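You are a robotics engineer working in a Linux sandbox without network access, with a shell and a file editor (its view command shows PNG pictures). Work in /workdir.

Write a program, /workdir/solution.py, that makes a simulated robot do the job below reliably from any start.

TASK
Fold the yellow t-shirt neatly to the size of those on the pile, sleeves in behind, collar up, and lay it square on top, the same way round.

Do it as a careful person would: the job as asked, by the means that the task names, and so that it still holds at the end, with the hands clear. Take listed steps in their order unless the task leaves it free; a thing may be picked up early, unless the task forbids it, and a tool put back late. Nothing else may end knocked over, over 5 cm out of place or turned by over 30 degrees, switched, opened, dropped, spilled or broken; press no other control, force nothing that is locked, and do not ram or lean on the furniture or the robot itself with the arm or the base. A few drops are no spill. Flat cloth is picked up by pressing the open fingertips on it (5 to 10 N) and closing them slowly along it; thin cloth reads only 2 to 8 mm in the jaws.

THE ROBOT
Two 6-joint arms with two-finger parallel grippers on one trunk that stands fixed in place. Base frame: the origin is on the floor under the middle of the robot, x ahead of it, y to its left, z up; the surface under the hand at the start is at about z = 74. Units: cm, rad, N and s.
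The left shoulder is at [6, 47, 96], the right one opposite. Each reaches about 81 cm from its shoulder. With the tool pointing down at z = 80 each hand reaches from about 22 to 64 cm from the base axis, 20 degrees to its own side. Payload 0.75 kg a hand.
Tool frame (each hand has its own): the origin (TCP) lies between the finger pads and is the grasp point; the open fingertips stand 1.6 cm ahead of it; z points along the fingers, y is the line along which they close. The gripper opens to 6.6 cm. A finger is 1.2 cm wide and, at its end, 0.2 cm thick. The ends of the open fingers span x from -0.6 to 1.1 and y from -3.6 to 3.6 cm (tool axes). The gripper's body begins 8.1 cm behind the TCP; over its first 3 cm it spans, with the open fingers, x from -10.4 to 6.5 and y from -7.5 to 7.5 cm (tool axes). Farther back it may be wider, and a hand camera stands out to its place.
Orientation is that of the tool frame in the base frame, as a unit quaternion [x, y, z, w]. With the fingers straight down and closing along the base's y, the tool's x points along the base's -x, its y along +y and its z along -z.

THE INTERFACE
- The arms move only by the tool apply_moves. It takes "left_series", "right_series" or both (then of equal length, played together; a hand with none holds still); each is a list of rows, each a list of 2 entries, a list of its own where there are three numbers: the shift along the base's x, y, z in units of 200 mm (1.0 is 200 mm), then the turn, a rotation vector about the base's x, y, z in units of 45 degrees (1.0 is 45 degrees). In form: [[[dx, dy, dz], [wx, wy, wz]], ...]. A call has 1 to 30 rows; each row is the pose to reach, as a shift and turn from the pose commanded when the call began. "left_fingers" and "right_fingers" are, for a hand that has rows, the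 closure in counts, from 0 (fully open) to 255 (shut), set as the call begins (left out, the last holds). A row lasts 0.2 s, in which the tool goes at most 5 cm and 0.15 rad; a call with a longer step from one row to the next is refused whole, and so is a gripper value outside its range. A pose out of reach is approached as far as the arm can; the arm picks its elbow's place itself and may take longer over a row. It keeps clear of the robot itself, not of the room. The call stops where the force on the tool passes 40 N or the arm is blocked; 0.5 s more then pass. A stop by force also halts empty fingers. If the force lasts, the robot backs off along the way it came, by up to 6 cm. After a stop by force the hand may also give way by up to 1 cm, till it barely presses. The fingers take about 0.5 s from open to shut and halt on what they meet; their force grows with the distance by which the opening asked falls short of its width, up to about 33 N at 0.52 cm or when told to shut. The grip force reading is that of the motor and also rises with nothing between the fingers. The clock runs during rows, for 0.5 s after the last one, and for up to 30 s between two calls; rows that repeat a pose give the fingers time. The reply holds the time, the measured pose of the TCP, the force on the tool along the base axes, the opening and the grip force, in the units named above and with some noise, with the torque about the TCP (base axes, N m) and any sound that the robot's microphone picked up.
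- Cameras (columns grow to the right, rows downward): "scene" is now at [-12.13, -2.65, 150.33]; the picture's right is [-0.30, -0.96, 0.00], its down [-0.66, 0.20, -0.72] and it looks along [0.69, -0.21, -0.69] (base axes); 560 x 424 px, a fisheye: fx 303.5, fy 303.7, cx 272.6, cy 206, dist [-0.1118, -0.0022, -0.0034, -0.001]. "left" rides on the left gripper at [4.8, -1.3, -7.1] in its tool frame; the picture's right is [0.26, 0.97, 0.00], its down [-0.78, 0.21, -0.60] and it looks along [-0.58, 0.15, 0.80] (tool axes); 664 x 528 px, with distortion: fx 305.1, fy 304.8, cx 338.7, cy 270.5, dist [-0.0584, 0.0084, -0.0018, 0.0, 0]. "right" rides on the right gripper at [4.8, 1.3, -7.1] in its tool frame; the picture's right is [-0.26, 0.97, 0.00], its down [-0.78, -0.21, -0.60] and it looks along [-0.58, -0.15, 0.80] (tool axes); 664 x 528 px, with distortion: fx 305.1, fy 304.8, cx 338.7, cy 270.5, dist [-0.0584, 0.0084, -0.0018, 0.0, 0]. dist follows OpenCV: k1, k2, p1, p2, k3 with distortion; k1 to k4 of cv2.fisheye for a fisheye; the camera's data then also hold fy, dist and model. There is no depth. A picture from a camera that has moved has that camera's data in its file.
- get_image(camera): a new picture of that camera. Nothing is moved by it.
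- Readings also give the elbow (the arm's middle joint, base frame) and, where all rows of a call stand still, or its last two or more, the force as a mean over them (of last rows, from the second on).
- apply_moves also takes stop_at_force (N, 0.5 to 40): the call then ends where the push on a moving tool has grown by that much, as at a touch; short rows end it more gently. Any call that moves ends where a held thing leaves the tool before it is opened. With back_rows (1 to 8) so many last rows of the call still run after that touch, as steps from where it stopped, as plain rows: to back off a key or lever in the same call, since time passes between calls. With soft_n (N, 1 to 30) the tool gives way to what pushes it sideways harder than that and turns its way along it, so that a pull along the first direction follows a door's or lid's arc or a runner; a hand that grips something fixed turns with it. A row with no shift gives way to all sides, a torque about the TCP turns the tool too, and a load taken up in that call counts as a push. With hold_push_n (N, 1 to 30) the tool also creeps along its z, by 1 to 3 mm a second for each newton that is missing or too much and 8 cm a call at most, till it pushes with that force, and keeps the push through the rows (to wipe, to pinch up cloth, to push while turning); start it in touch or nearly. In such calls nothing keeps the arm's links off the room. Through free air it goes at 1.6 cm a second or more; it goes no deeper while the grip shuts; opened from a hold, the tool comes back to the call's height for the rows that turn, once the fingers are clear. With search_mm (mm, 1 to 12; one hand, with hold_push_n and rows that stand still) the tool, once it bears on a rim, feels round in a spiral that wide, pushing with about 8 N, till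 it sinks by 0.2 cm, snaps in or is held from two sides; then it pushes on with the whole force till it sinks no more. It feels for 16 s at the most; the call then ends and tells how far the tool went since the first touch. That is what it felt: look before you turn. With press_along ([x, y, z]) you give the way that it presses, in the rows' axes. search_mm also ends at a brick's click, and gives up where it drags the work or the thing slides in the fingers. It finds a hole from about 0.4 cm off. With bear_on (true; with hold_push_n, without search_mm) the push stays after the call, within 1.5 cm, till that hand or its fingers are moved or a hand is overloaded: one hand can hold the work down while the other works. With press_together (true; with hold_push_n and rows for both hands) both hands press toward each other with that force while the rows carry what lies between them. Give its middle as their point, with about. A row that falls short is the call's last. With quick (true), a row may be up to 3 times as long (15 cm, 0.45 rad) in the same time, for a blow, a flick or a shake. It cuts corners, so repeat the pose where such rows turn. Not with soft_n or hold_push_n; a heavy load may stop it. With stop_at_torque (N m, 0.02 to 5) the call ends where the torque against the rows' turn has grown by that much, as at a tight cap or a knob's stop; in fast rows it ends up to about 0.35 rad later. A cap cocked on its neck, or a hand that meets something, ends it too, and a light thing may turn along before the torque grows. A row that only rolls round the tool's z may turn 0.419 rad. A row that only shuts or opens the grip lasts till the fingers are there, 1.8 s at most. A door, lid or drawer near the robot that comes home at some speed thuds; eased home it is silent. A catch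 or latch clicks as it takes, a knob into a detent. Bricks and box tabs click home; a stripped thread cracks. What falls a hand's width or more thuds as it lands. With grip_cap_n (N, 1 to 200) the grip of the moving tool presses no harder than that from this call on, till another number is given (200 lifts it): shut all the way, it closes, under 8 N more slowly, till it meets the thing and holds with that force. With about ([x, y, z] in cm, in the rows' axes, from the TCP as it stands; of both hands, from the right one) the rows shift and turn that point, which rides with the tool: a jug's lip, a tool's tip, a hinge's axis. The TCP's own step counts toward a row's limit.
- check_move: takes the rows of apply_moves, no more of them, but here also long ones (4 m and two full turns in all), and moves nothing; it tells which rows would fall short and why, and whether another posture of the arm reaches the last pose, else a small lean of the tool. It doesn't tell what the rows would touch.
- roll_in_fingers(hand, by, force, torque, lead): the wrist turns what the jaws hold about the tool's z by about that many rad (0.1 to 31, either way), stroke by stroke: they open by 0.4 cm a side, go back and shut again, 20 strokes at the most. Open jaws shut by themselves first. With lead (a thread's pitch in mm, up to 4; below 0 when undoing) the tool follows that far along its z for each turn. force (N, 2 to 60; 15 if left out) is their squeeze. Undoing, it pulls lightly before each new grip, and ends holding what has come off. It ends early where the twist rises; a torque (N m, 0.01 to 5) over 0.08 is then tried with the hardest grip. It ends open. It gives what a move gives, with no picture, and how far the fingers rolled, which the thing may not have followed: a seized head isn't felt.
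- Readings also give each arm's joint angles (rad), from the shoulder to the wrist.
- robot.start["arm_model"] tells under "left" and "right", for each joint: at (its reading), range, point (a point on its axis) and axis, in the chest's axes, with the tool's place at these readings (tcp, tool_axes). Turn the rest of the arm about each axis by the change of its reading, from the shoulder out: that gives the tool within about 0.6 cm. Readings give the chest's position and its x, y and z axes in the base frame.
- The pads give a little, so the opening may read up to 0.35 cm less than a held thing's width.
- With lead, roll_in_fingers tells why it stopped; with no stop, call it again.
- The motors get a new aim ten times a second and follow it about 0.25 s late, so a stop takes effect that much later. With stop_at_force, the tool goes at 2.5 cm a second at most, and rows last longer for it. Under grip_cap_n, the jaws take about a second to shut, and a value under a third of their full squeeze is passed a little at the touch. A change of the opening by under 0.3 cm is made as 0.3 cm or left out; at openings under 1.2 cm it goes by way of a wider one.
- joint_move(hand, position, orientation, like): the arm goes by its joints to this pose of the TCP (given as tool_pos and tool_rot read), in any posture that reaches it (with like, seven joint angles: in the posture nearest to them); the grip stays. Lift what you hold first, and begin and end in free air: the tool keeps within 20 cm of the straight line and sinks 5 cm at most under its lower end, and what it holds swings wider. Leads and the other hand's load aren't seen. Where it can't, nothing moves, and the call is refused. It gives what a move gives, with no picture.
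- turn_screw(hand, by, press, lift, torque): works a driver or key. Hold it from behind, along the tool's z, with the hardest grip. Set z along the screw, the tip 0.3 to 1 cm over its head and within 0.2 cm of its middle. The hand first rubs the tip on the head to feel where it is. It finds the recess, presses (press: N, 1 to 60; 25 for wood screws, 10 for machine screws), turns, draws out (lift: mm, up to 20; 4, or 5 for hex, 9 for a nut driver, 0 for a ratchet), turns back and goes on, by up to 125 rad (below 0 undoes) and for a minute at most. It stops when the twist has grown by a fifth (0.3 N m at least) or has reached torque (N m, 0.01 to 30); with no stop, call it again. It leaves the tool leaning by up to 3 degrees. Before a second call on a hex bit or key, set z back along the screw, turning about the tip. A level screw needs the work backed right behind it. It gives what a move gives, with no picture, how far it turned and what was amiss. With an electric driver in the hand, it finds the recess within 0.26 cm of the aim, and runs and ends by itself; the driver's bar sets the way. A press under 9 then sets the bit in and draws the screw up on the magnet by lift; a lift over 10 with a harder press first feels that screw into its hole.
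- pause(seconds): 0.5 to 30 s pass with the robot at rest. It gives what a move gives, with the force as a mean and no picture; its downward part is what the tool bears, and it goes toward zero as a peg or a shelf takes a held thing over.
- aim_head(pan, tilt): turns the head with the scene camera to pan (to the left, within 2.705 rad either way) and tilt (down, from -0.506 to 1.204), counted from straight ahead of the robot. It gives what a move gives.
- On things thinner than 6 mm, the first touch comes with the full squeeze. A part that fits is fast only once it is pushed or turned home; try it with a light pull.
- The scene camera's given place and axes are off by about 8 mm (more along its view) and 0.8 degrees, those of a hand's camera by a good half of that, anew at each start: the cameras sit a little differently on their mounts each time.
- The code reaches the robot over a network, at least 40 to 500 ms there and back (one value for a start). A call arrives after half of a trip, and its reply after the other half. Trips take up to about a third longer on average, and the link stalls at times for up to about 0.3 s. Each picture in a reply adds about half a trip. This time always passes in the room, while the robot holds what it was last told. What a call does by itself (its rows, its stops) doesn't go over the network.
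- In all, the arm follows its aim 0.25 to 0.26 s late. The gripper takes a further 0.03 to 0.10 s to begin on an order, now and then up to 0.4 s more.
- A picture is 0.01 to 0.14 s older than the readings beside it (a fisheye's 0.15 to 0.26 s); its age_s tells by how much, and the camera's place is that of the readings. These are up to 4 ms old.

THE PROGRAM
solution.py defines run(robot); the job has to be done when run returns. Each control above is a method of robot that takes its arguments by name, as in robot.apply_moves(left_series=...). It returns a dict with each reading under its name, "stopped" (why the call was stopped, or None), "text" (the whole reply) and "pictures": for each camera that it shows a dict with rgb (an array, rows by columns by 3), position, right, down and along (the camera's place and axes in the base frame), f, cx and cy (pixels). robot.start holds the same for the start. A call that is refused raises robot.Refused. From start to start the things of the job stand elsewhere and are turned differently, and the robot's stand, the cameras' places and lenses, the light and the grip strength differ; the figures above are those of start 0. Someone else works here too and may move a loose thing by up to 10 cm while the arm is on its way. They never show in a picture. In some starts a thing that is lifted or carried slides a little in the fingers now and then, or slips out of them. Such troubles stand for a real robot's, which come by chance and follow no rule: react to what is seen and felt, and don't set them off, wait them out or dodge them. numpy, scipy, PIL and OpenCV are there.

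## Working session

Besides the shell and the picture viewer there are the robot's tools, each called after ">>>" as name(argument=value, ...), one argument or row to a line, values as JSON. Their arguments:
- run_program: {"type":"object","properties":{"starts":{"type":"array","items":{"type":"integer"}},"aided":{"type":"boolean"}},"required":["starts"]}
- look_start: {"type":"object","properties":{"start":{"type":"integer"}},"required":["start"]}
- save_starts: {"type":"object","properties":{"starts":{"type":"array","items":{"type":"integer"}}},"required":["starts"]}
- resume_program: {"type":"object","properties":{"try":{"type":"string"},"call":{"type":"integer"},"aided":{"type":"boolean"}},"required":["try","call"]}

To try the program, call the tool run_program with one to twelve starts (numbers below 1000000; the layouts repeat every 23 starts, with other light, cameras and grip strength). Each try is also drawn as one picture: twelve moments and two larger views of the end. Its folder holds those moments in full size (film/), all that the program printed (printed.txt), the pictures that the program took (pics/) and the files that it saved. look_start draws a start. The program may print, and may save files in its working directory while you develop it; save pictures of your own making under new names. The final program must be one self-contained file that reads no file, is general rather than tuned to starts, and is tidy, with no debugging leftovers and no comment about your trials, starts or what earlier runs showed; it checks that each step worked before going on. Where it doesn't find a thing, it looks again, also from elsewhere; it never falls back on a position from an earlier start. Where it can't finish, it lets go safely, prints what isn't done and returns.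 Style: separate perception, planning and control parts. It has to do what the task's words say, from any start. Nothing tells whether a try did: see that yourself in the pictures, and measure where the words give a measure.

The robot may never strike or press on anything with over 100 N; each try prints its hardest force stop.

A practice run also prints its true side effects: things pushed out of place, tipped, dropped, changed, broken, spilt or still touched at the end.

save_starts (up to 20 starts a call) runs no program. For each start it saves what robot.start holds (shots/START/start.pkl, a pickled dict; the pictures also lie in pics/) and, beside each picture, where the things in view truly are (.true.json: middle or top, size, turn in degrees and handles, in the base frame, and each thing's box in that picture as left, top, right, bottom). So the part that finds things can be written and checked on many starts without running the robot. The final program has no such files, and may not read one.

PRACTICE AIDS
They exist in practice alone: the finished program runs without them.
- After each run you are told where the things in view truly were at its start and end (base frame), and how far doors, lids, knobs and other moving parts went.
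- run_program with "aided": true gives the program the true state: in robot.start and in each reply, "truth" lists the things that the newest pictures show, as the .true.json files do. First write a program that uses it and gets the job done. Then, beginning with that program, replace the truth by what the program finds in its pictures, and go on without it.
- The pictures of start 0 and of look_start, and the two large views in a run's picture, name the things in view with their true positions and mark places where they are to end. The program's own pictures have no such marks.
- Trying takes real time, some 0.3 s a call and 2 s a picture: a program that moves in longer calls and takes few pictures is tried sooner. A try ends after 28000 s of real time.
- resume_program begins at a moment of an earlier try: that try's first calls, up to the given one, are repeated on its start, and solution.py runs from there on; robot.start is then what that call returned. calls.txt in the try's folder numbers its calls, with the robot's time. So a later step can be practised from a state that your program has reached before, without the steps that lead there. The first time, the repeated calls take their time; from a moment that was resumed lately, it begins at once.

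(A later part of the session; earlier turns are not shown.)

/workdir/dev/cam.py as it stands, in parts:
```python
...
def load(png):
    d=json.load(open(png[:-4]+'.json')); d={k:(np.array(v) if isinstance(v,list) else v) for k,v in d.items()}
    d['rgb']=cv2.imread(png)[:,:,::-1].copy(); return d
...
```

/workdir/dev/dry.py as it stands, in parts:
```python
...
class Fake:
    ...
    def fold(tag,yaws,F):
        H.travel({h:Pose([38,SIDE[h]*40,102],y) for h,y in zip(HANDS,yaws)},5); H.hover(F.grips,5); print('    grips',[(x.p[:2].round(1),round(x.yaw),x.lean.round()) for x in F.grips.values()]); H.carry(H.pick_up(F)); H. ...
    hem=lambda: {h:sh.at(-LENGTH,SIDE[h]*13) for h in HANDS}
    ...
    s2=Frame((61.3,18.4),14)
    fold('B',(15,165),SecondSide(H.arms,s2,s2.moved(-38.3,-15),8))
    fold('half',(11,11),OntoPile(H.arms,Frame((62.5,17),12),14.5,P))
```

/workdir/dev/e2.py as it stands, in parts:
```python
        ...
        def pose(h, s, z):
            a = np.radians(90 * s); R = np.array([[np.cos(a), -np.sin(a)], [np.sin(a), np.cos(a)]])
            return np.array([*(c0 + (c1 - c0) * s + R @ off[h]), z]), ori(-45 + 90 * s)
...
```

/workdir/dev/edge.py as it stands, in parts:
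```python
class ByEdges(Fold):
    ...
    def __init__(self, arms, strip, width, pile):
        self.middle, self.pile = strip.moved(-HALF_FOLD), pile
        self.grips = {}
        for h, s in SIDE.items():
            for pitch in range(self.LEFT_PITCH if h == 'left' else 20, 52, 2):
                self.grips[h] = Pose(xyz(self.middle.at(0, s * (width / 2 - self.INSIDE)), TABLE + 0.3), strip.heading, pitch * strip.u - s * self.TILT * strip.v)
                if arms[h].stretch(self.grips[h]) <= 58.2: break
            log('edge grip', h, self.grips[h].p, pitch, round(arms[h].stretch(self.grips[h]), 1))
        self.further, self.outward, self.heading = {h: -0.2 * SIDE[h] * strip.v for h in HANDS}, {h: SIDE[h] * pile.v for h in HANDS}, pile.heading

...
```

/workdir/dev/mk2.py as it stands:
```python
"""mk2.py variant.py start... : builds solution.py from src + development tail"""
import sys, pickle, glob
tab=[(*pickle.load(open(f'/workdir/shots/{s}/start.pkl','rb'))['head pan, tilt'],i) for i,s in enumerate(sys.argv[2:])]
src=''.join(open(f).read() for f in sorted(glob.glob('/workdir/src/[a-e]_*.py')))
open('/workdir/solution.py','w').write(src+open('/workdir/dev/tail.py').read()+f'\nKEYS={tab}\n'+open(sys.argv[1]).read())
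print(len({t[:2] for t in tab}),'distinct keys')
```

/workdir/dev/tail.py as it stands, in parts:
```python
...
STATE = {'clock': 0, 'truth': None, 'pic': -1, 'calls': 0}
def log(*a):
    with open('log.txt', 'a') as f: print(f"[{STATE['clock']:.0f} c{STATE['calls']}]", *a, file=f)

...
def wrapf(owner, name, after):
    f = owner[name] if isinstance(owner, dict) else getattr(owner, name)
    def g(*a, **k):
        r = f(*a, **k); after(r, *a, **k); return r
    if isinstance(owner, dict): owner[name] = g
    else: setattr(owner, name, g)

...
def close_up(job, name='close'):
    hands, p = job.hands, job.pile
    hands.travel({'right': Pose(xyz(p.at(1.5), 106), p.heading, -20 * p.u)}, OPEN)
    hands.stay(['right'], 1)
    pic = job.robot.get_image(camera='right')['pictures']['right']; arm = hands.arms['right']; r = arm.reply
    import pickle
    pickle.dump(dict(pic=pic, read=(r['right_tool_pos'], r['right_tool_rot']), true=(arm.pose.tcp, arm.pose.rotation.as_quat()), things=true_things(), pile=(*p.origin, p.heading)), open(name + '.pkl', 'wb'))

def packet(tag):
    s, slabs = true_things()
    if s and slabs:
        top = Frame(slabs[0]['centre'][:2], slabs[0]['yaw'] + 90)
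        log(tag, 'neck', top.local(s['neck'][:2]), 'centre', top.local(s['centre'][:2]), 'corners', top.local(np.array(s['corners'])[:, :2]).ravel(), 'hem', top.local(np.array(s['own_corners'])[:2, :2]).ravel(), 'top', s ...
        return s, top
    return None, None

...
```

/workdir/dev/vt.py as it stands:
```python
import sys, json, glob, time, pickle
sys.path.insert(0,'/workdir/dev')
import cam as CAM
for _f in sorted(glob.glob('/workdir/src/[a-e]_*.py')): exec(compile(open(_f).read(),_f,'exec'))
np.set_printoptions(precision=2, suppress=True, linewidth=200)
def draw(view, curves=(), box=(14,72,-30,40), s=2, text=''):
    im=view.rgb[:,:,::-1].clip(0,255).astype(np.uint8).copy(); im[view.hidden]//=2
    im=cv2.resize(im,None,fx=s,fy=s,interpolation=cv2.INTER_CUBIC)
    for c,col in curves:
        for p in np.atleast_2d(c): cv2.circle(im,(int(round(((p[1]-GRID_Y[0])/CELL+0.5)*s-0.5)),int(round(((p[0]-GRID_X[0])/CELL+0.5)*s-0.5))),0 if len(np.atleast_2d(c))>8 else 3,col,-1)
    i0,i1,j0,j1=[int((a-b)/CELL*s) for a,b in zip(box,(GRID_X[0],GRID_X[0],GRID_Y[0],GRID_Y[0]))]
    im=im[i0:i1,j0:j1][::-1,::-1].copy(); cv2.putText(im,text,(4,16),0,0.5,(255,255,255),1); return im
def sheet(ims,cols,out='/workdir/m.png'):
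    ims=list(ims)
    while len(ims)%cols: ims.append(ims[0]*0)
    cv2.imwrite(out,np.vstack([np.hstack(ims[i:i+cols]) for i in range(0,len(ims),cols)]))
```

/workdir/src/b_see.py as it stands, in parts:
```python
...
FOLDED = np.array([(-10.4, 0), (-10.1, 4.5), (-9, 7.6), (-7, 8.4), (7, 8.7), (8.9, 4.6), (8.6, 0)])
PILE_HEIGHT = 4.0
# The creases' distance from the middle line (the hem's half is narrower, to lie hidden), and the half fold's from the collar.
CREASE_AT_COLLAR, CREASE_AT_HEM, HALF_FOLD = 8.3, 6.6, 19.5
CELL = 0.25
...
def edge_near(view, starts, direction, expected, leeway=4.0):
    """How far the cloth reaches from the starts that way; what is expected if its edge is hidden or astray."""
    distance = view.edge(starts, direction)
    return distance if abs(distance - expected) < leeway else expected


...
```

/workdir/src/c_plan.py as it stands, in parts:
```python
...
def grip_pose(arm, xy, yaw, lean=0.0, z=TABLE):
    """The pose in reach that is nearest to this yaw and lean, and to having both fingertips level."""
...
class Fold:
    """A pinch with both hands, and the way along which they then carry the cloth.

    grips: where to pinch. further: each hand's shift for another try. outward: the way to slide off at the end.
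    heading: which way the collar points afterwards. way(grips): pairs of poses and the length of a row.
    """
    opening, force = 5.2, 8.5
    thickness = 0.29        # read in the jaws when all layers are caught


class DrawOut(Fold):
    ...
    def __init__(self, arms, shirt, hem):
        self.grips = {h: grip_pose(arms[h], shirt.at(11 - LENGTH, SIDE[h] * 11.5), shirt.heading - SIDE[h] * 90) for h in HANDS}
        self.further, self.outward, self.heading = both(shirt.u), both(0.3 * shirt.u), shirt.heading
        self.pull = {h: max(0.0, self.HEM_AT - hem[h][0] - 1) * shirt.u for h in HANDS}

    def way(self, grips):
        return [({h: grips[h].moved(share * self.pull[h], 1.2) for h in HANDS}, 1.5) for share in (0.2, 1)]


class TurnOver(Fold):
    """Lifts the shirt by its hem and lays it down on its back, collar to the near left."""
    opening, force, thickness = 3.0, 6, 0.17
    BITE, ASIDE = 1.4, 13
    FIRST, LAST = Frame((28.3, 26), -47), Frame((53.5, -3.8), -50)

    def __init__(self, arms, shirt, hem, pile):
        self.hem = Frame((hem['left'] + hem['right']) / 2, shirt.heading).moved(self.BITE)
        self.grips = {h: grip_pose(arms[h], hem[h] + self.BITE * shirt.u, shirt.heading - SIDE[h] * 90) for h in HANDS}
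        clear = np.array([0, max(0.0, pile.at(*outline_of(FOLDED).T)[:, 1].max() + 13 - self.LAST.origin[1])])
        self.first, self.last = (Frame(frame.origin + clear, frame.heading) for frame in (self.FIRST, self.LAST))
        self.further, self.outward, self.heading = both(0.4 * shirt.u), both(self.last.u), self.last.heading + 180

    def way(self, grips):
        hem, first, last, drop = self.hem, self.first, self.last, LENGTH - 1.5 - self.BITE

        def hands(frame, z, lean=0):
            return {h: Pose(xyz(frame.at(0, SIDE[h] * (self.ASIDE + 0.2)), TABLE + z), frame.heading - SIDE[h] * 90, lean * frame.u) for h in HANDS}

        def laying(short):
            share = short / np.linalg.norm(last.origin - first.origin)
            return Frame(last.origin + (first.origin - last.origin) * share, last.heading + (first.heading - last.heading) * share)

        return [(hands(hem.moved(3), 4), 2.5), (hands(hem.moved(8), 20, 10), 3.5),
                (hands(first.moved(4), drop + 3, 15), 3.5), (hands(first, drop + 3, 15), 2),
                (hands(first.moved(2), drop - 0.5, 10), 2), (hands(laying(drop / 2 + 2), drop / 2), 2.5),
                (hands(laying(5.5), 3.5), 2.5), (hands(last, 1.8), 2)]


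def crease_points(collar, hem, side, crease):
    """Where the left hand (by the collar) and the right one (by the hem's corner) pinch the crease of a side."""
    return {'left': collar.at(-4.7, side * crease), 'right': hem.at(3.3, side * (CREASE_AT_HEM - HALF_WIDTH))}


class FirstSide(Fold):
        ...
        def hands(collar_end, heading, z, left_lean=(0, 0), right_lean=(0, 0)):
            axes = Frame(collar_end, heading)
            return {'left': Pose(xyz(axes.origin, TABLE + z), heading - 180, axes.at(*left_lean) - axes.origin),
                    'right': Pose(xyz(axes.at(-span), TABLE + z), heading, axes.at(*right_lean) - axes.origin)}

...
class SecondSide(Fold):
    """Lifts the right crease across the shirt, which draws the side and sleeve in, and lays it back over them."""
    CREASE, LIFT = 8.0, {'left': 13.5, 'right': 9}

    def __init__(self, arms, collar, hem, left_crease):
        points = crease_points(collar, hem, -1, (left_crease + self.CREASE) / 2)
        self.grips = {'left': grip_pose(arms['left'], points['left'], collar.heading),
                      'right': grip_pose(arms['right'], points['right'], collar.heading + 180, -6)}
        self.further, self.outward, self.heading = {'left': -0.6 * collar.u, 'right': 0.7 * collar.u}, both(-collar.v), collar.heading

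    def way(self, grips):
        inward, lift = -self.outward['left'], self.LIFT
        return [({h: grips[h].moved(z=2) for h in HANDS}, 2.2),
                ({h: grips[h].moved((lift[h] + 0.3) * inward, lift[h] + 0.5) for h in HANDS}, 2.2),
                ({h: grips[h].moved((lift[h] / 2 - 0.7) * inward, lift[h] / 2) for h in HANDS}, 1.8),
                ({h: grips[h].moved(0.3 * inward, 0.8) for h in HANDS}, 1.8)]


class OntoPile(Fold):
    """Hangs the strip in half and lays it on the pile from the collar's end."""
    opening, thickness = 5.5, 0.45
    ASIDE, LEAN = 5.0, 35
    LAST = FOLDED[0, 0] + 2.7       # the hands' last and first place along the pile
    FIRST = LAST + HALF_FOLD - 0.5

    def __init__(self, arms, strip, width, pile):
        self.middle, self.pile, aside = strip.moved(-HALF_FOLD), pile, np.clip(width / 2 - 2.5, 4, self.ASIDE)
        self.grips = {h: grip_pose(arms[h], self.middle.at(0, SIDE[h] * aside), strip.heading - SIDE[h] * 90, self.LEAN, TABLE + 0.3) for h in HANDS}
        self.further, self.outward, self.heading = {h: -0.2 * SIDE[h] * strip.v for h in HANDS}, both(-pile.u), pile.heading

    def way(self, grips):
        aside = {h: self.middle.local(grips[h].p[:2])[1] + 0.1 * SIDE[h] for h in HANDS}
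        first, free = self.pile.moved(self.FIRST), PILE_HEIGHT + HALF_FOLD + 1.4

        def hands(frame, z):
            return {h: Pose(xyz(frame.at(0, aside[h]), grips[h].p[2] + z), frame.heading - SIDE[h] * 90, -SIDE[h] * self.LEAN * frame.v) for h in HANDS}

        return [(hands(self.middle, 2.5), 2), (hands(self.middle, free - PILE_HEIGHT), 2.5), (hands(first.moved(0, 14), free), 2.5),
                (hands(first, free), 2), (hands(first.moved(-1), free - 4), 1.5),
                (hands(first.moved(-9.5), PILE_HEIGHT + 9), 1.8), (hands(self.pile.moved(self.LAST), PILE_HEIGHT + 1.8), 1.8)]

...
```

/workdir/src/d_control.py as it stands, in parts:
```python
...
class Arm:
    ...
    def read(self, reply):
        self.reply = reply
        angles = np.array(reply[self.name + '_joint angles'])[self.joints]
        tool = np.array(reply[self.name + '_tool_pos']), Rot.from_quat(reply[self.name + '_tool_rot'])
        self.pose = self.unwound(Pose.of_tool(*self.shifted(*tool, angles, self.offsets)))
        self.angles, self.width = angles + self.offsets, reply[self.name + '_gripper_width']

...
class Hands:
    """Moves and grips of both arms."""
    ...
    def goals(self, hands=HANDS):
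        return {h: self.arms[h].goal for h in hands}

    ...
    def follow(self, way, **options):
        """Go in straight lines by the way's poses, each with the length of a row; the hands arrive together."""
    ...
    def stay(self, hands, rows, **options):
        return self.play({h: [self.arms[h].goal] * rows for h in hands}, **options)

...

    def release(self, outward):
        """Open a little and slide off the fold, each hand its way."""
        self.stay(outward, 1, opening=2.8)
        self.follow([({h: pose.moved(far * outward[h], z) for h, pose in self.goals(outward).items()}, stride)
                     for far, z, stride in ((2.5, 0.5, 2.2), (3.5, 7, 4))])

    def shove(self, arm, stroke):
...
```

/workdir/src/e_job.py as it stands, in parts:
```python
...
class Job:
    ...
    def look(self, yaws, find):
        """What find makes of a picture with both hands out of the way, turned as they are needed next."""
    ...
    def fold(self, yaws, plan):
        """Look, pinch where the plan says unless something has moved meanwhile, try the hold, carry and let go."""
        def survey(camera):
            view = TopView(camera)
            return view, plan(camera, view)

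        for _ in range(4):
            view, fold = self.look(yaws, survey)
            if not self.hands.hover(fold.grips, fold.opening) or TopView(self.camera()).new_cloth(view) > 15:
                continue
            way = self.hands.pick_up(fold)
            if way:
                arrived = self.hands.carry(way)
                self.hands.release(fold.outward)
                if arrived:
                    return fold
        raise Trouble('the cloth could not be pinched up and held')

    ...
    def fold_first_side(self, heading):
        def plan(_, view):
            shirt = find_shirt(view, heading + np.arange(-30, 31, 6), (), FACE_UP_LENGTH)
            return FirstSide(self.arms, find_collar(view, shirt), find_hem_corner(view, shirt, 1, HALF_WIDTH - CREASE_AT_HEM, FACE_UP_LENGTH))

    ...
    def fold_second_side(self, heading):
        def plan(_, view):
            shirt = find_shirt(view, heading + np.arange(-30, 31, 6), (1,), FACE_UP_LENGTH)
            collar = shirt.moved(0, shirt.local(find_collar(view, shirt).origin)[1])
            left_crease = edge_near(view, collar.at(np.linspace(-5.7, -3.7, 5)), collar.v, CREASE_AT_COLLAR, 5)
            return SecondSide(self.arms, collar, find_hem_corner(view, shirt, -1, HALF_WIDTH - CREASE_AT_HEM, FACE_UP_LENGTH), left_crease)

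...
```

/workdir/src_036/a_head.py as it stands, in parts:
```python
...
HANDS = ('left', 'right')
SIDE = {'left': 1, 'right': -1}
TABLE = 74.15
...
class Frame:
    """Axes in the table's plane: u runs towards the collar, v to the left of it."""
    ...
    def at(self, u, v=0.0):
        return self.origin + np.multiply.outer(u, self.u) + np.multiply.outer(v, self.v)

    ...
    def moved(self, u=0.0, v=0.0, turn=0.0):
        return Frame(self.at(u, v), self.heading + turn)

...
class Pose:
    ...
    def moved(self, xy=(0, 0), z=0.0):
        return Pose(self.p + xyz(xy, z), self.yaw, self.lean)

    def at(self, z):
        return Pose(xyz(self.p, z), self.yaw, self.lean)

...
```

```bash
cd /workdir; cp -r src src_037; python - <<'E'
import re
def sub(f,a,b):
    s=open(f).read(); assert s.count(a)==1,(f,a,s.count(a)); open(f,'w').write(s.replace(a,b))
c,d,e,b='src/c_plan.py','src/d_control.py','src/e_job.py','src/b_see.py'
sub(c,"FIRST, LAST = Frame((28.3, 26), -47), Frame((53.5, -3.8), -50)","FIRST, LAST = Frame((33.3, 28), -50), Frame((56.8, -1.8), -53)")
sub(c,"    opening, force = 5.2, 8.5\n","    opening, force, loosening = 5.2, 8.5, 2.8\n")
sub(c,"CREASE, LIFT = 8.0, {'left': 13.5, 'right': 9}\n\n    def __init__(self, arms, collar, hem, left_crease):\n        points = crease_points(collar, hem, -1, (left_crease + self.CREASE) / 2)",
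      "CREASE, LIFT = 8.6, {'left': 13.5, 'right': 9}\n\n    def __init__(self, arms, collar, hem):\n        points = crease_points(collar, hem, -1, self.CREASE)")
sub(e,"            left_crease = edge_near(view, collar.at(np.linspace(-5.7, -3.7, 5)), collar.v, CREASE_AT_COLLAR, 5)\n","")
sub(e,"FACE_UP_LENGTH), left_crease)","FACE_UP_LENGTH))")
sub(e,"self.hands.release(fold.outward)","self.hands.release(fold.outward, fold.loosening)")
sub(d,'''    def release(self, outward):
        """Open a little and slide off the fold, each hand its way."""
        self.stay(outward, 1, opening=2.8)
        self.follow([({h: pose.moved(far * outward[h], z) for h, pose in self.goals(outward).items()}, stride)
                     for far, z, stride in ((2.5, 0.5, 2.2), (3.5, 7, 4))])
''','''    def release(self, outward, opening):
        """Open a little, slide off the fold, each hand its way, and draw the fingers out lengthwise, so that they hook nothing."""
        self.stay(outward, 1, opening=opening)
        self.follow([({h: pose.moved(far * outward[h] - back * pose.along[:2], -back * pose.along[2]) for h, pose in self.goals(outward).items()}, stride)
                     for far, back, stride in ((2.5, 0.5, 2.2), (3, 8, 4))])
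''')
sub(b,"8.3, 6.6, 19.5","8.3, 7.4, 18.5")
sub(c,'''    ASIDE, LEAN = 5.0, 35
    LAST = FOLDED[0, 0] + 2.7       # the hands' last and first place along the pile
    FIRST = LAST + HALF_FOLD - 0.5
''','''    ASIDE, LEAN, SLANT = 4.4, 35, 0.2
    FIRST, LAST = 11.3, 11.7 - HALF_FOLD        # the hands' first and last place along the pile
''')
sub(c,'''        self.middle, self.pile, aside = strip.moved(-HALF_FOLD), pile, np.clip(width / 2 - 2.5, 4, self.ASIDE)
        self.grips = {h: grip_pose(arms[h], self.middle.at(0, SIDE[h] * aside), strip.heading - SIDE[h] * 90, self.LEAN, TABLE + 0.3) for h in HANDS}
''','''        self.middle, self.pile = strip.moved(-HALF_FOLD), pile
        self.grips = {h: grip_pose(arms[h], self.middle.at(-s * self.SLANT, s * self.ASIDE), strip.heading - s * 90, self.LEAN, TABLE + 0.3)
                      for h, s in SIDE.items()}
''')
sub(c,"first, free = self.pile.moved(self.FIRST), PILE_HEIGHT + HALF_FOLD + 1.4","first, free = self.pile.moved(self.FIRST), PILE_HEIGHT + 21")
sub(c,"(hands(first.moved(-1), free - 4), 1.5),","(hands(first.moved(-0.8), free - 3.5), 1.5),")
sub(c,"(hands(first.moved(-9.5), PILE_HEIGHT + 9), 1.8), (hands(self.pile.moved(self.LAST), PILE_HEIGHT + 1.8), 1.8)]","(hands(first.moved(-9.6), PILE_HEIGHT + 9.2), 1.8), (hands(self.pile.moved(self.LAST), PILE_HEIGHT + 2), 1.8)]")
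sub('dev/dry.py',"H.release(F.outward)","H.release(F.outward,F.loosening)")
sub('dev/dry.py',"s2.moved(-38.3,-15),8)","s2.moved(-38.3,-15))")
E
cat > dev/w12.py <<'E'
USE_TRUTH = False
def variant(v):
    OntoPile.ASIDE, OntoPile.LEAN = ((4.4, 35), (3.0, 42))[v % 2]
    TurnOver.loosening = (2.8, 1.5)[v // 2 % 2]
    return dict(V=v)
#---
Job.straighten = lambda job: (job.look((-60, job.pile.heading), lambda c: c), packet('before'), close_up(job, 'before'))
E
cd dev; python dry.py w12.py 1 0 8 11 7 2>&1 | cut -c1-260
```

```text
0
  calib t=9 cpu=0.1 ljoint:28,1 lmount:14.9 lreach:5.7 llean:-65 lq5:52 rjoint:28,1 rmount:14.9 rreach:7.1 rlean:-65 rq5:52
    grips [(array([31.5,  2. ]), -90, array([0., 0.])), (array([ 31.5, -24. ]), 90, array([0., 0.]))]
  flip t=41 cpu=0.3 ljoint:-2,1 lmount:6.6 lreach:1.2 llean:-65 lq5:16 rjoint:18,1 rmount:6.6 rreach:1.2 rlean:-65 rq5:34
    grips [(array([31.4, 17.6]), -49, array([ 5., -6.])), (array([51.1, -5.4]), 131, array([9., 8.]))]
  A t=74 cpu=0.3 ljoint:11,1 lmount:5.5 lreach:1.2 llean:-61 lq5:28 rjoint:5,1 rmount:2.9 rreach:1.2 rlean:-33 rq5:54
    grips [(array([58.8,  8.9]), 14, array([39., 10.])), (array([29.1,  2.8]), 194, array([6., 1.]))]
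  B t=98 cpu=0.3 ljoint:2,1 lmount:19.5 lreach:1.2 llean:-40 lq5:45 rjoint:12,1 rmount:5.8 rreach:1.2 rlean:-21 rq5:56
    grips [(array([43.6, 16. ]), -78, array([  9., -41.])), (array([45.2, 10.3]), 92, array([-2., 50.]))]
  half t=129 cpu=0.3 ljoint:13,1 lmount:5.0 lreach:1.2 llean:-66 lq5:27 rjoint:2,1 rmount:2.8 rreach:1.2 rlean:-50 rq5:33
8
  calib t=9 cpu=0.1 ljoint:28,1 lmount:14.9 lreach:7.1 llean:-65 lq5:52 rjoint:28,1 rmount:14.9 rreach:7.1 rlean:-65 rq5:52
    grips [(array([31.3, 26.2]), -90, array([0., 0.])), (array([31.4,  0.2]), 90, array([0., 0.]))]
  flip t=39 cpu=0.3 ljoint:-2,1 lmount:6.4 lreach:1.2 llean:-65 lq5:16 rjoint:18,1 rmount:6.5 rreach:1.2 rlean:-65 rq5:50
    grips [(array([31.4, 17.6]), -49, array([ 5., -6.])), (array([51.1, -5.4]), 131, array([9., 8.]))]
  A t=73 cpu=0.4 ljoint:11,1 lmount:5.5 lreach:1.2 llean:-61 lq5:28 rjoint:5,1 rmount:2.9 rreach:1.2 rlean:-33 rq5:54
    grips [(array([58.8,  8.9]), 14, array([39., 10.])), (array([29.1,  2.8]), 194, array([6., 1.]))]
  B t=96 cpu=0.3 ljoint:2,1 lmount:19.5 lreach:1.2 llean:-40 lq5:45 rjoint:12,1 rmount:5.8 rreach:1.2 rlean:-21 rq5:56
    grips [(array([43.6, 16. ]), -78, array([  9., -41.])), (array([45.2, 10.3]), 92, array([-2., 50.]))]
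  half t=127 cpu=0.3 ljoint:13,1 lmount:5.0 lreach:1.2 llean:-66 lq5:27 rjoint:2,1 rmount:2.8 rreach:1.2 rlean:-50 rq5:33
11
  calib t=9 cpu=0.1 ljoint:28,1 lmount:14.9 lreach:7.1 llean:-65 lq5:52 rjoint:28,1 rmount:14.9 rreach:6.0 rlean:-65 rq5:52
    grips [(array([31., 26.]), -92, array([0., 0.])), (array([30.,  3.]), 88, array([0., 0.]))]
  draw t=24 cpu=0.1 ljoint:34,5 lmount:6.0 lreach:17.2 llean:-65 lq5:32 rjoint:10,1 rmount:5.0 rreach:1.4 rlean:-65 rq5:51
    grips [(array([26. , 27.7]), -92, array([0., 0.])), (array([25. ,  1.7]), 88, array([-4.,  0.]))]
  flip t=55 cpu=0.3 ljoint:-2,1 lmount:1.0 lreach:1.2 llean:-53 lq5:16 rjoint:15,1 rmount:0.7 rreach:1.2 rlean:-56 rq5:50
    grips [(array([31.4, 17.6]), -49, array([ 5., -6.])), (array([51.1, -5.4]), 131, array([9., 8.]))]
  A t=89 cpu=0.4 ljoint:11,1 lmount:5.5 lreach:1.2 llean:-61 lq5:28 rjoint:5,1 rmount:2.9 rreach:1.2 rlean:-33 rq5:54
    grips [(array([58.8,  8.9]), 14, array([39., 10.])), (array([29.1,  2.8]), 194, array([6., 1.]))]
  B t=113 cpu=0.3 ljoint:2,1 lmount:19.5 lreach:1.2 llean:-40 lq5:45 rjoint:12,1 rmount:5.8 rreach:1.2 rlean:-21 rq5:56
    grips [(array([43.6, 16. ]), -78, array([  9., -41.])), (array([45.2, 10.3]), 92, array([-2., 50.]))]
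  half t=143 cpu=0.3 ljoint:13,1 lmount:5.0 lreach:1.2 llean:-66 lq5:27 rjoint:2,1 rmount:2.8 rreach:1.2 rlean:-50 rq5:33
7
  calib t=9 cpu=0.1 ljoint:28,1 lmount:14.9 lreach:7.1 llean:-65 lq5:52 rjoint:28,1 rmount:14.9 rreach:7.1 rlean:-65 rq5:52
    grips [(array([31.1, 10.5]), -90, array([0., 0.])), (array([ 31.1, -12.5]), 90, array([0., 0.]))]
  draw t=23 cpu=0.1 ljoint:33,1 lmount:6.2 lreach:12.1 llean:-65 lq5:47 rjoint:33,5 rmount:6.2 rreach:13.6 rlean:-65 rq5:45
    grips [(array([26., 12.]), -90, array([0., 0.])), (array([ 26., -14.]), 90, array([0., 0.]))]
  flip t=53 cpu=0.3 ljoint:-2,1 lmount:1.1 lreach:1.2 llean:-53 lq5:16 rjoint:18,1 rmount:1.1 rreach:1.2 rlean:-56 rq5:39
    grips [(array([31.4, 17.6]), -49, array([ 5., -6.])), (array([51.1, -5.4]), 131, array([9., 8.]))]
  A t=87 cpu=0.3 ljoint:11,1 lmount:5.5 lreach:1.2 llean:-61 lq5:28 rjoint:5,1 rmount:2.9 rreach:1.2 rlean:-33 rq5:54
    grips [(array([58.8,  8.9]), 14, array([39., 10.])), (array([29.1,  2.8]), 194, array([6., 1.]))]
  B t=111 cpu=0.3 ljoint:2,1 lmount:19.5 lreach:1.2 llean:-40 lq5:45 rjoint:12,1 rmount:5.8 rreach:1.2 rlean:-21 rq5:56
    grips [(array([43.6, 16. ]), -78, array([  9., -41.])), (array([45.2, 10.3]), 92, array([-2., 50.]))]
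  half t=142 cpu=0.3 ljoint:13,1 lmount:5.0 lreach:1.2 llean:-66 lq5:27 rjoint:2,1 rmount:2.8 rreach:1.2 rlean:-50 rq5:33
```

```bash
cd /workdir/dev; for p in "Frame((28.3,26),-47),Frame((53.5,-3.8),-50)" "Frame((32.8,29.2),-51),Frame((55.9,-1.6),-54)" "Frame((32.8,29.5),-51),Frame((55.5,-1.3),-54)" "Frame((33,30.5),-51),Frame((55.3,-0.8),-54)"; do printf "USE_TRUTH=0\ndef variant(v):\n    TurnOver.FIRST,TurnOver.LAST=$p\n    TurnOver.outw=1\n    return {}\n" > /tmp/v.py; python dry.py /tmp/v.py 0 0 | sed -n 4,6p | cut -c1-200; done; python - <<'E'
import pickle,numpy as np
st=pickle.load(open('/workdir/shots/0/start.pkl','rb')); print(np.degrees(st['arm_model']['left']['range']))
E
grep -h -m1 laid ../runs/037_start*/log.txt | cut -c1-150; grep -h STOP ../runs/037_start*/log.txt | cut -c1-220 | head -20
```

```text
  flip t=40 cpu=0.3 ljoint:1,1 lmount:6.6 lreach:1.2 llean:-65 lq5:28 rjoint:19,4 rmount:6.6 rreach:1.2 rlean:-65 rq5:34
    grips [(array([27.1, 14.3]), -46, array([ 6., -6.])), (array([48. , -7.7]), 134, array([1., 1.]))]
  A t=74 cpu=0.4 ljoint:11,1 lmount:1.3 lreach:1.2 llean:-61 lq5:28 rjoint:5,1 rmount:2.9 rreach:1.2 rlean:-33 rq5:54
  flip t=41 cpu=0.3 ljoint:-1,1 lmount:6.6 lreach:1.2 llean:-65 lq5:20 rjoint:18,1 rmount:6.6 rreach:1.2 rlean:-65 rq5:34
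    grips [(array([30.8, 18.3]), -50, array([ 5., -6.])), (array([50.2, -5.1]), 130, array([8., 6.]))]
  A t=75 cpu=0.4 ljoint:11,1 lmount:4.9 lreach:1.2 llean:-61 lq5:27 rjoint:5,1 rmount:2.9 rreach:1.2 rlean:-33 rq5:54
  flip t=41 cpu=0.3 ljoint:0,1 lmount:6.6 lreach:1.2 llean:-65 lq5:23 rjoint:18,1 rmount:6.6 rreach:1.2 rlean:-65 rq5:34
    grips [(array([30.4, 18.6]), -50, array([ 5., -6.])), (array([49.8, -4.8]), 130, array([8., 6.]))]
  A t=75 cpu=0.3 ljoint:11,1 lmount:4.5 lreach:1.2 llean:-61 lq5:26 rjoint:5,1 rmount:2.9 rreach:1.2 rlean:-33 rq5:54
  flip t=41 cpu=0.3 ljoint:0,1 lmount:6.6 lreach:1.2 llean:-65 lq5:25 rjoint:17,1 rmount:6.6 rreach:1.2 rlean:-65 rq5:34
    grips [(array([30.2, 19.1]), -50, array([ 5., -6.])), (array([49.6, -4.3]), 130, array([8., 6.]))]
  A t=75 cpu=0.3 ljoint:11,1 lmount:4.3 lreach:1.2 llean:-61 lq5:26 rjoint:5,1 rmount:2.9 rreach:1.2 rlean:-33 rq5:54
[[-175.00021824  175.00021824]
 [-103.99986123   69.9999727 ]
 [   0.            0.        ]
 [   2.00019566  178.00022526]
 [-175.00021824  175.00021824]
 [-105.00024554  125.99972169]
 [-175.00021824  175.00021824]]
[52 c25] laid True l [63.6  4.8 75.7] e[-0.   0.1 -0.3] y-140 l36 w0.21 | r [ 43.2 -12.2  76. ] e[-0.2  0.1  0. ] y40 l0 w0.18
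[26 c19] laid True l [34.3 25.7 75.3] e[-0.2  0.1 -0.2] y-92 l0 w0.31 | r [34.5  2.5 75.5] e[-0.2 -0.1 -0.1] y88 l0 w0.28
[44 c25] laid True l [63.2  4.9 75.1] e[-0.4  0.2 -0.8] y-140 l35 w0.23 | r [ 43.3 -12.4  76. ] e[-0.1 -0.1  0. ] y40 l1 w0.15
[26 c19] laid True l [34.6 20.2 75.3] e[-0.  -0.1  0. ] y-90 l0 w0.4 | r [34.6 -2.6 75.9] e[-0.   0.2  0.3] y90 l0 w0.33
[25 c19] laid True l [34.6 10.6 75.4] e[ 0.  -0.   0.1] y-90 l0 w0.41 | r [ 34.7 -12.4  75.5] e[0.1 0.  0.3] y90 l0 w0.31
[44 c25] laid True l [63.7  4.9 75.9] e[ 0.1  0.3 -0.1] y-140 l36 w0.16 | r [ 43.3 -12.1  75.8] e[-0.1  0.2 -0.2] y40 l0 w0.22
[49 c30] laid True l [63.3  4.9 75.1] e[-0.3  0.2 -0.8] y-140 l35 w0.39 | r [ 43.3 -12.3  75.9] e[-0.1 -0.  -0.1] y40 l0 w0.3
[41 c25] laid True l [63.7  4.9 75.8] e[ 0.1  0.2 -0.1] y-140 l36 w0.29 | r [ 43.1 -11.9  75.9] e[-0.3  0.4 -0. ] y40 l0 w0.22
[48 c25] laid True l [63.4  4.8 75.3] e[-0.2  0.1 -0.7] y-140 l36 w0.23 | r [ 43.3 -12.3  75.8] e[-0.1 -0.  -0.1] y40 l0 w0.23
[50 c25] laid True l [63.6  4.9 75.7] e[-0.   0.2 -0.2] y-140 l36 w0.19 | r [ 43.2 -12.3  75.9] e[-0.2 -0.  -0.1] y40 l0 w0.14
[41 c25] laid True l [63.4  5.5 75.4] e[-0.2  0.2 -0.6] y-140 l34 w0.23 | r [ 43.2 -11.8  75.9] e[-0.2 -0.1 -0. ] y40 l1 w0.31
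[46 c25] laid True l [63.3  4.8 75.4] e[-0.3  0.1 -0.6] y-140 l35 w0.16 | r [ 43.2 -12.1  75.9] e[-0.1  0.1 -0. ] y40 l0 w0.24
[111 c49] STOP right hand : row 17 (row 17: the arm would meet the robot's body; short by 0.4 cm and 0.0 rad) l [57.2  8.2 74.4] e[0. 0. 0.] y9 l34 w5.18 | r [26.8  3.7 74.2] e[0. 0. 0.] y191 l6 w5.02
[196 c115] STOP stopped in row 3 (right hand): the force on the tool passed its limit at 40 N (the readings are from after the stop); the commanded pose is now the me l [ 37.8  40.  102.2] e[-0.2  0.   0.2] y10 l0 w4.99 
[127 c68] STOP stopped in row 4 (right hand): the force on the tool passed its limit at 40 N (the readings are from after the stop); the commanded pose is now the me l [ 38.3  39.8 104. ] e[ 0.3 -0.2  2. ] y14 l1 w4.95 |
[129 c72] STOP stopped in row 3 (right hand): the force on the tool passed its limit at 40 N (the readings are from after the stop); the commanded pose is now the me l [ 38.6  39.8 103.9] e[ 0.6 -0.2  1.9] y15 l2 w4.99 |
[142 c81] STOP stopped in row 4 (right hand): the force on the tool passed its limit at 40 N (the readings are from after the stop); the commanded pose is now the me l [ 37.9  40.1 101.8] e[-0.1  0.1 -0.2] y15 l0 w4.99 |
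[68 c36] STOP stopped in row 3 (left hand): the force on the tool passed its limit at 43 N (the readings are from after the stop) (hand on the robot's body); the co l [24.  15.2 73.7] e[0. 0. 0.] y-42 l2 w5.15 | r [47.7 
[70 c37] STOP stopped in row 4 (left hand): the force on the tool passed its limit at 40 N (the readings are from after the stop) (hand on the robot's body); the co l [24.1 15.1 73.5] e[0. 0. 0.] y-43 l2 w4.72 | r [47.7 
[77 c41] STOP stopped in row 4 (left hand): the force on the tool passed its limit at 47 N (the readings are from after the stop) (hand on the robot's body); the co l [23.8 14.6 73.3] e[0. 0. 0.] y-43 l3 w5.07 | r [47.7 
[78 c42] STOP stopped in row 3 (left hand): the force on the tool passed its limit at 44 N (the readings are from after the stop) (hand on the robot's body); the co l [23.9 14.5 73.3] e[0. 0. 0.] y-42 l3 w4.64 | r [47.6 
[84 c45] STOP stopped in row 2 (left hand): the force on the tool passed its limit at 40 N (the readings are from after the stop) (hand on the robot's body); the co l [23.4 14.5 72.2] e[0. 0. 0.] y-38 l4 w3.94 | r [47.6 
[86 c46] STOP stopped in row 5 (left hand): the force on the tool passed its limit at 49 N (the readings are from after the stop) (hand on the robot's body); the co l [23.7 14.1 72.3] e[0. 0. 0.] y-40 l4 w3.63 | r [47.6 
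[87 c47] STOP stopped in row 3 (left hand): the force on the tool passed its limit at 52 N (the readings are from after the stop) (hand on the robot's body); the co l [23.8 14.1 72.3] e[0. 0. 0.] y-40 l3 w3.28 | r [47.7 
[93 c51] STOP stopped in row 1 (left hand): the force on the tool passed its limit at 40 N (the readings are from after the stop) (hand on the robot's body); the co l [23.  14.7 71.3] e[0. 0. 0.] y-35 l6 w4.33 | r [47.4 
[148 c82] STOP left hand : row 11 (row 11: the arm would meet the robot's body; short by 2.3 cm and 0.017 rad) l [19.2  9.9 83.2] e[0. 0. 0.] y-37 l11 w5.23 | r [43.7 -9.2 80.8] e[0. 0. 0.] y143 l1 w5.15
[155 c85] STOP left hand : row 11 (row 11: the arm would meet the robot's body; short by 2.1 cm and 0.017 rad) l [18.9 10.1 83.2] e[0. 0. 0.] y-37 l11 w5.23 | r [43.6 -9.3 80.7] e[0. 0. 0.] y143 l1 w5.15
```

```bash
cd /workdir; sed -i 's/Frame((33.3, 28), -50), Frame((56.8, -1.8), -53)/Frame((33, 30), -51), Frame((55.3, -1), -54)/' src/c_plan.py; for f in $(grep -l "(right hand): the force" runs/037_start*/log.txt); do echo $f; grep -B2 -A3 "(right hand): the force" $f | sed 's/(the readings are from after the stop); the commanded pose is now the me l .*|//' | cut -c1-200; done; d=$(dirname $(grep -l "c115\] STOP" runs/037_start*/log.txt)); sed -n 112,117p $d/calls.txt | cut -c1-300
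```

```text
runs/037_start11/log.txt
[187 c109] pile (32.9,-28.9,12) true [-0.1  0.2 -1.4] true [ 0.8 -0.7 -3.4]
[187 c109] push way 90 len 7.8 drift -7 turn -12 aside 3.9 side [ 9.8 -8. ]
[196 c115] STOP stopped in row 3 (right hand): the force on the tool passed its limit at 40 N  r [ 29.9 -33.9  75. ] e[0. 0. 0.] y86 l1 w6.54
[198 c116] shoved [ 29.9 -33.9  75. ] 86 aim [ 29.1 -30.9  74.9]
[200 c118] pile (33.0,-24.1,3) true [-0.2  0.2 -0.6] true [ 0.7 -1.  -2.6]
[203 c120] shirt (64.3,16.6,12) share 0.72 neck err [-2.7 -1.9] top 77.2 hem [-38.4   2.6 -37.2  -4.2]
runs/037_start12/log.txt
[114 c60] pile (34.9,-45.5,0) true [ 0.2 -0.4 -0.2] true [ 0.8 -1.  -3.2]
[114 c60] push way 90 len 25.1 drift 0 turn 0 aside -0.0 side [9.1 0. ]
[127 c68] STOP stopped in row 4 (right hand): the force on the tool passed its limit at 40 N  r [ 35.3 -39.6  75. ] e[0. 0. 0.] y90 l1 w6.55
[129 c69] shoved [ 35.3 -39.6  75. ] 90 aim [ 34.9 -38.3  74.9]
[131 c71] pile (34.3,-29.5,4) true [ 0.1 -0.1 -0.4] true [ 0.7 -1.3 -2.4]
[131 c71] push way 90 len 7.8 drift -0 turn -2 aside 0.6 side [10.2 -4.4]
runs/037_start19/log.txt
[118 c65] pile (35.0,-44.5,-6) true [ 0.5 -0.5 -0. ] true [ 1.  -1.1 -3. ]
[118 c65] push way 90 len 24.6 drift 0 turn 8 aside -0.6 side [9.1 0. ]
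[129 c72] STOP stopped in row 3 (right hand): the force on the tool passed its limit at 40 N  r [ 36.3 -44.1  75. ] e[0. 0. 0.] y87 l0 w6.55
[131 c73] shoved [ 36.3 -44.1  75. ] 87 aim [ 36.4 -37.6  74.9]
[133 c75] pile (35.5,-33.7,1) true [ 0.4 -0.3  0.2] true [ 1.  -1.6 -1.8]
[133 c75] push way 90 len 13.3 drift 0 turn 2 aside -0.2 side [10.5 -3.9]
[142 c81] STOP stopped in row 4 (right hand): the force on the tool passed its limit at 40 N  r [ 36.  -37.6  75. ] e[0. 0. 0.] y88 l0 w6.6
[144 c82] shoved [ 36.  -37.6  75. ] 88 aim [ 35.8 -30.8  74.9]
[146 c84] pile (34.8,-27.5,4) true [ 0.4 -0.1  0.2] true [ 0.8 -1.7 -1.8]
[146 c84] push way 90 len 6.3 drift 0 turn 0 aside -0.0 side [10.2 -5.5]
112 192.7 s apply_moves
113 193.7 s apply_moves
114 195.2 s apply_moves
115 196.3 s apply_moves
116 197.9 s apply_moves
117 200.0 s apply_moves
```

```bash
cd /workdir; cat >> dev/w12.py <<'E'
plain_shove = Hands.shove
def shove(self, arm, stroke):
    STATE['pushing'] = []; r = plain_shove(self, arm, stroke); log('forces', *STATE.pop('pushing')); return r
Hands.shove = shove
wrapf(Hands, 'play', lambda r, self, *a, **k: 'pushing' in STATE and STATE['pushing'].append(f"z{self.arms['right'].pose.p[2]:.1f}{np.round(self.arms['right'].reply['right_ft_force']).astype(int)}"))
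E
python dev/mk2.py dev/w12.py 0 22 2 8 1 3 5 7 10 14 16 21
```

```text
12 distinct keys
```

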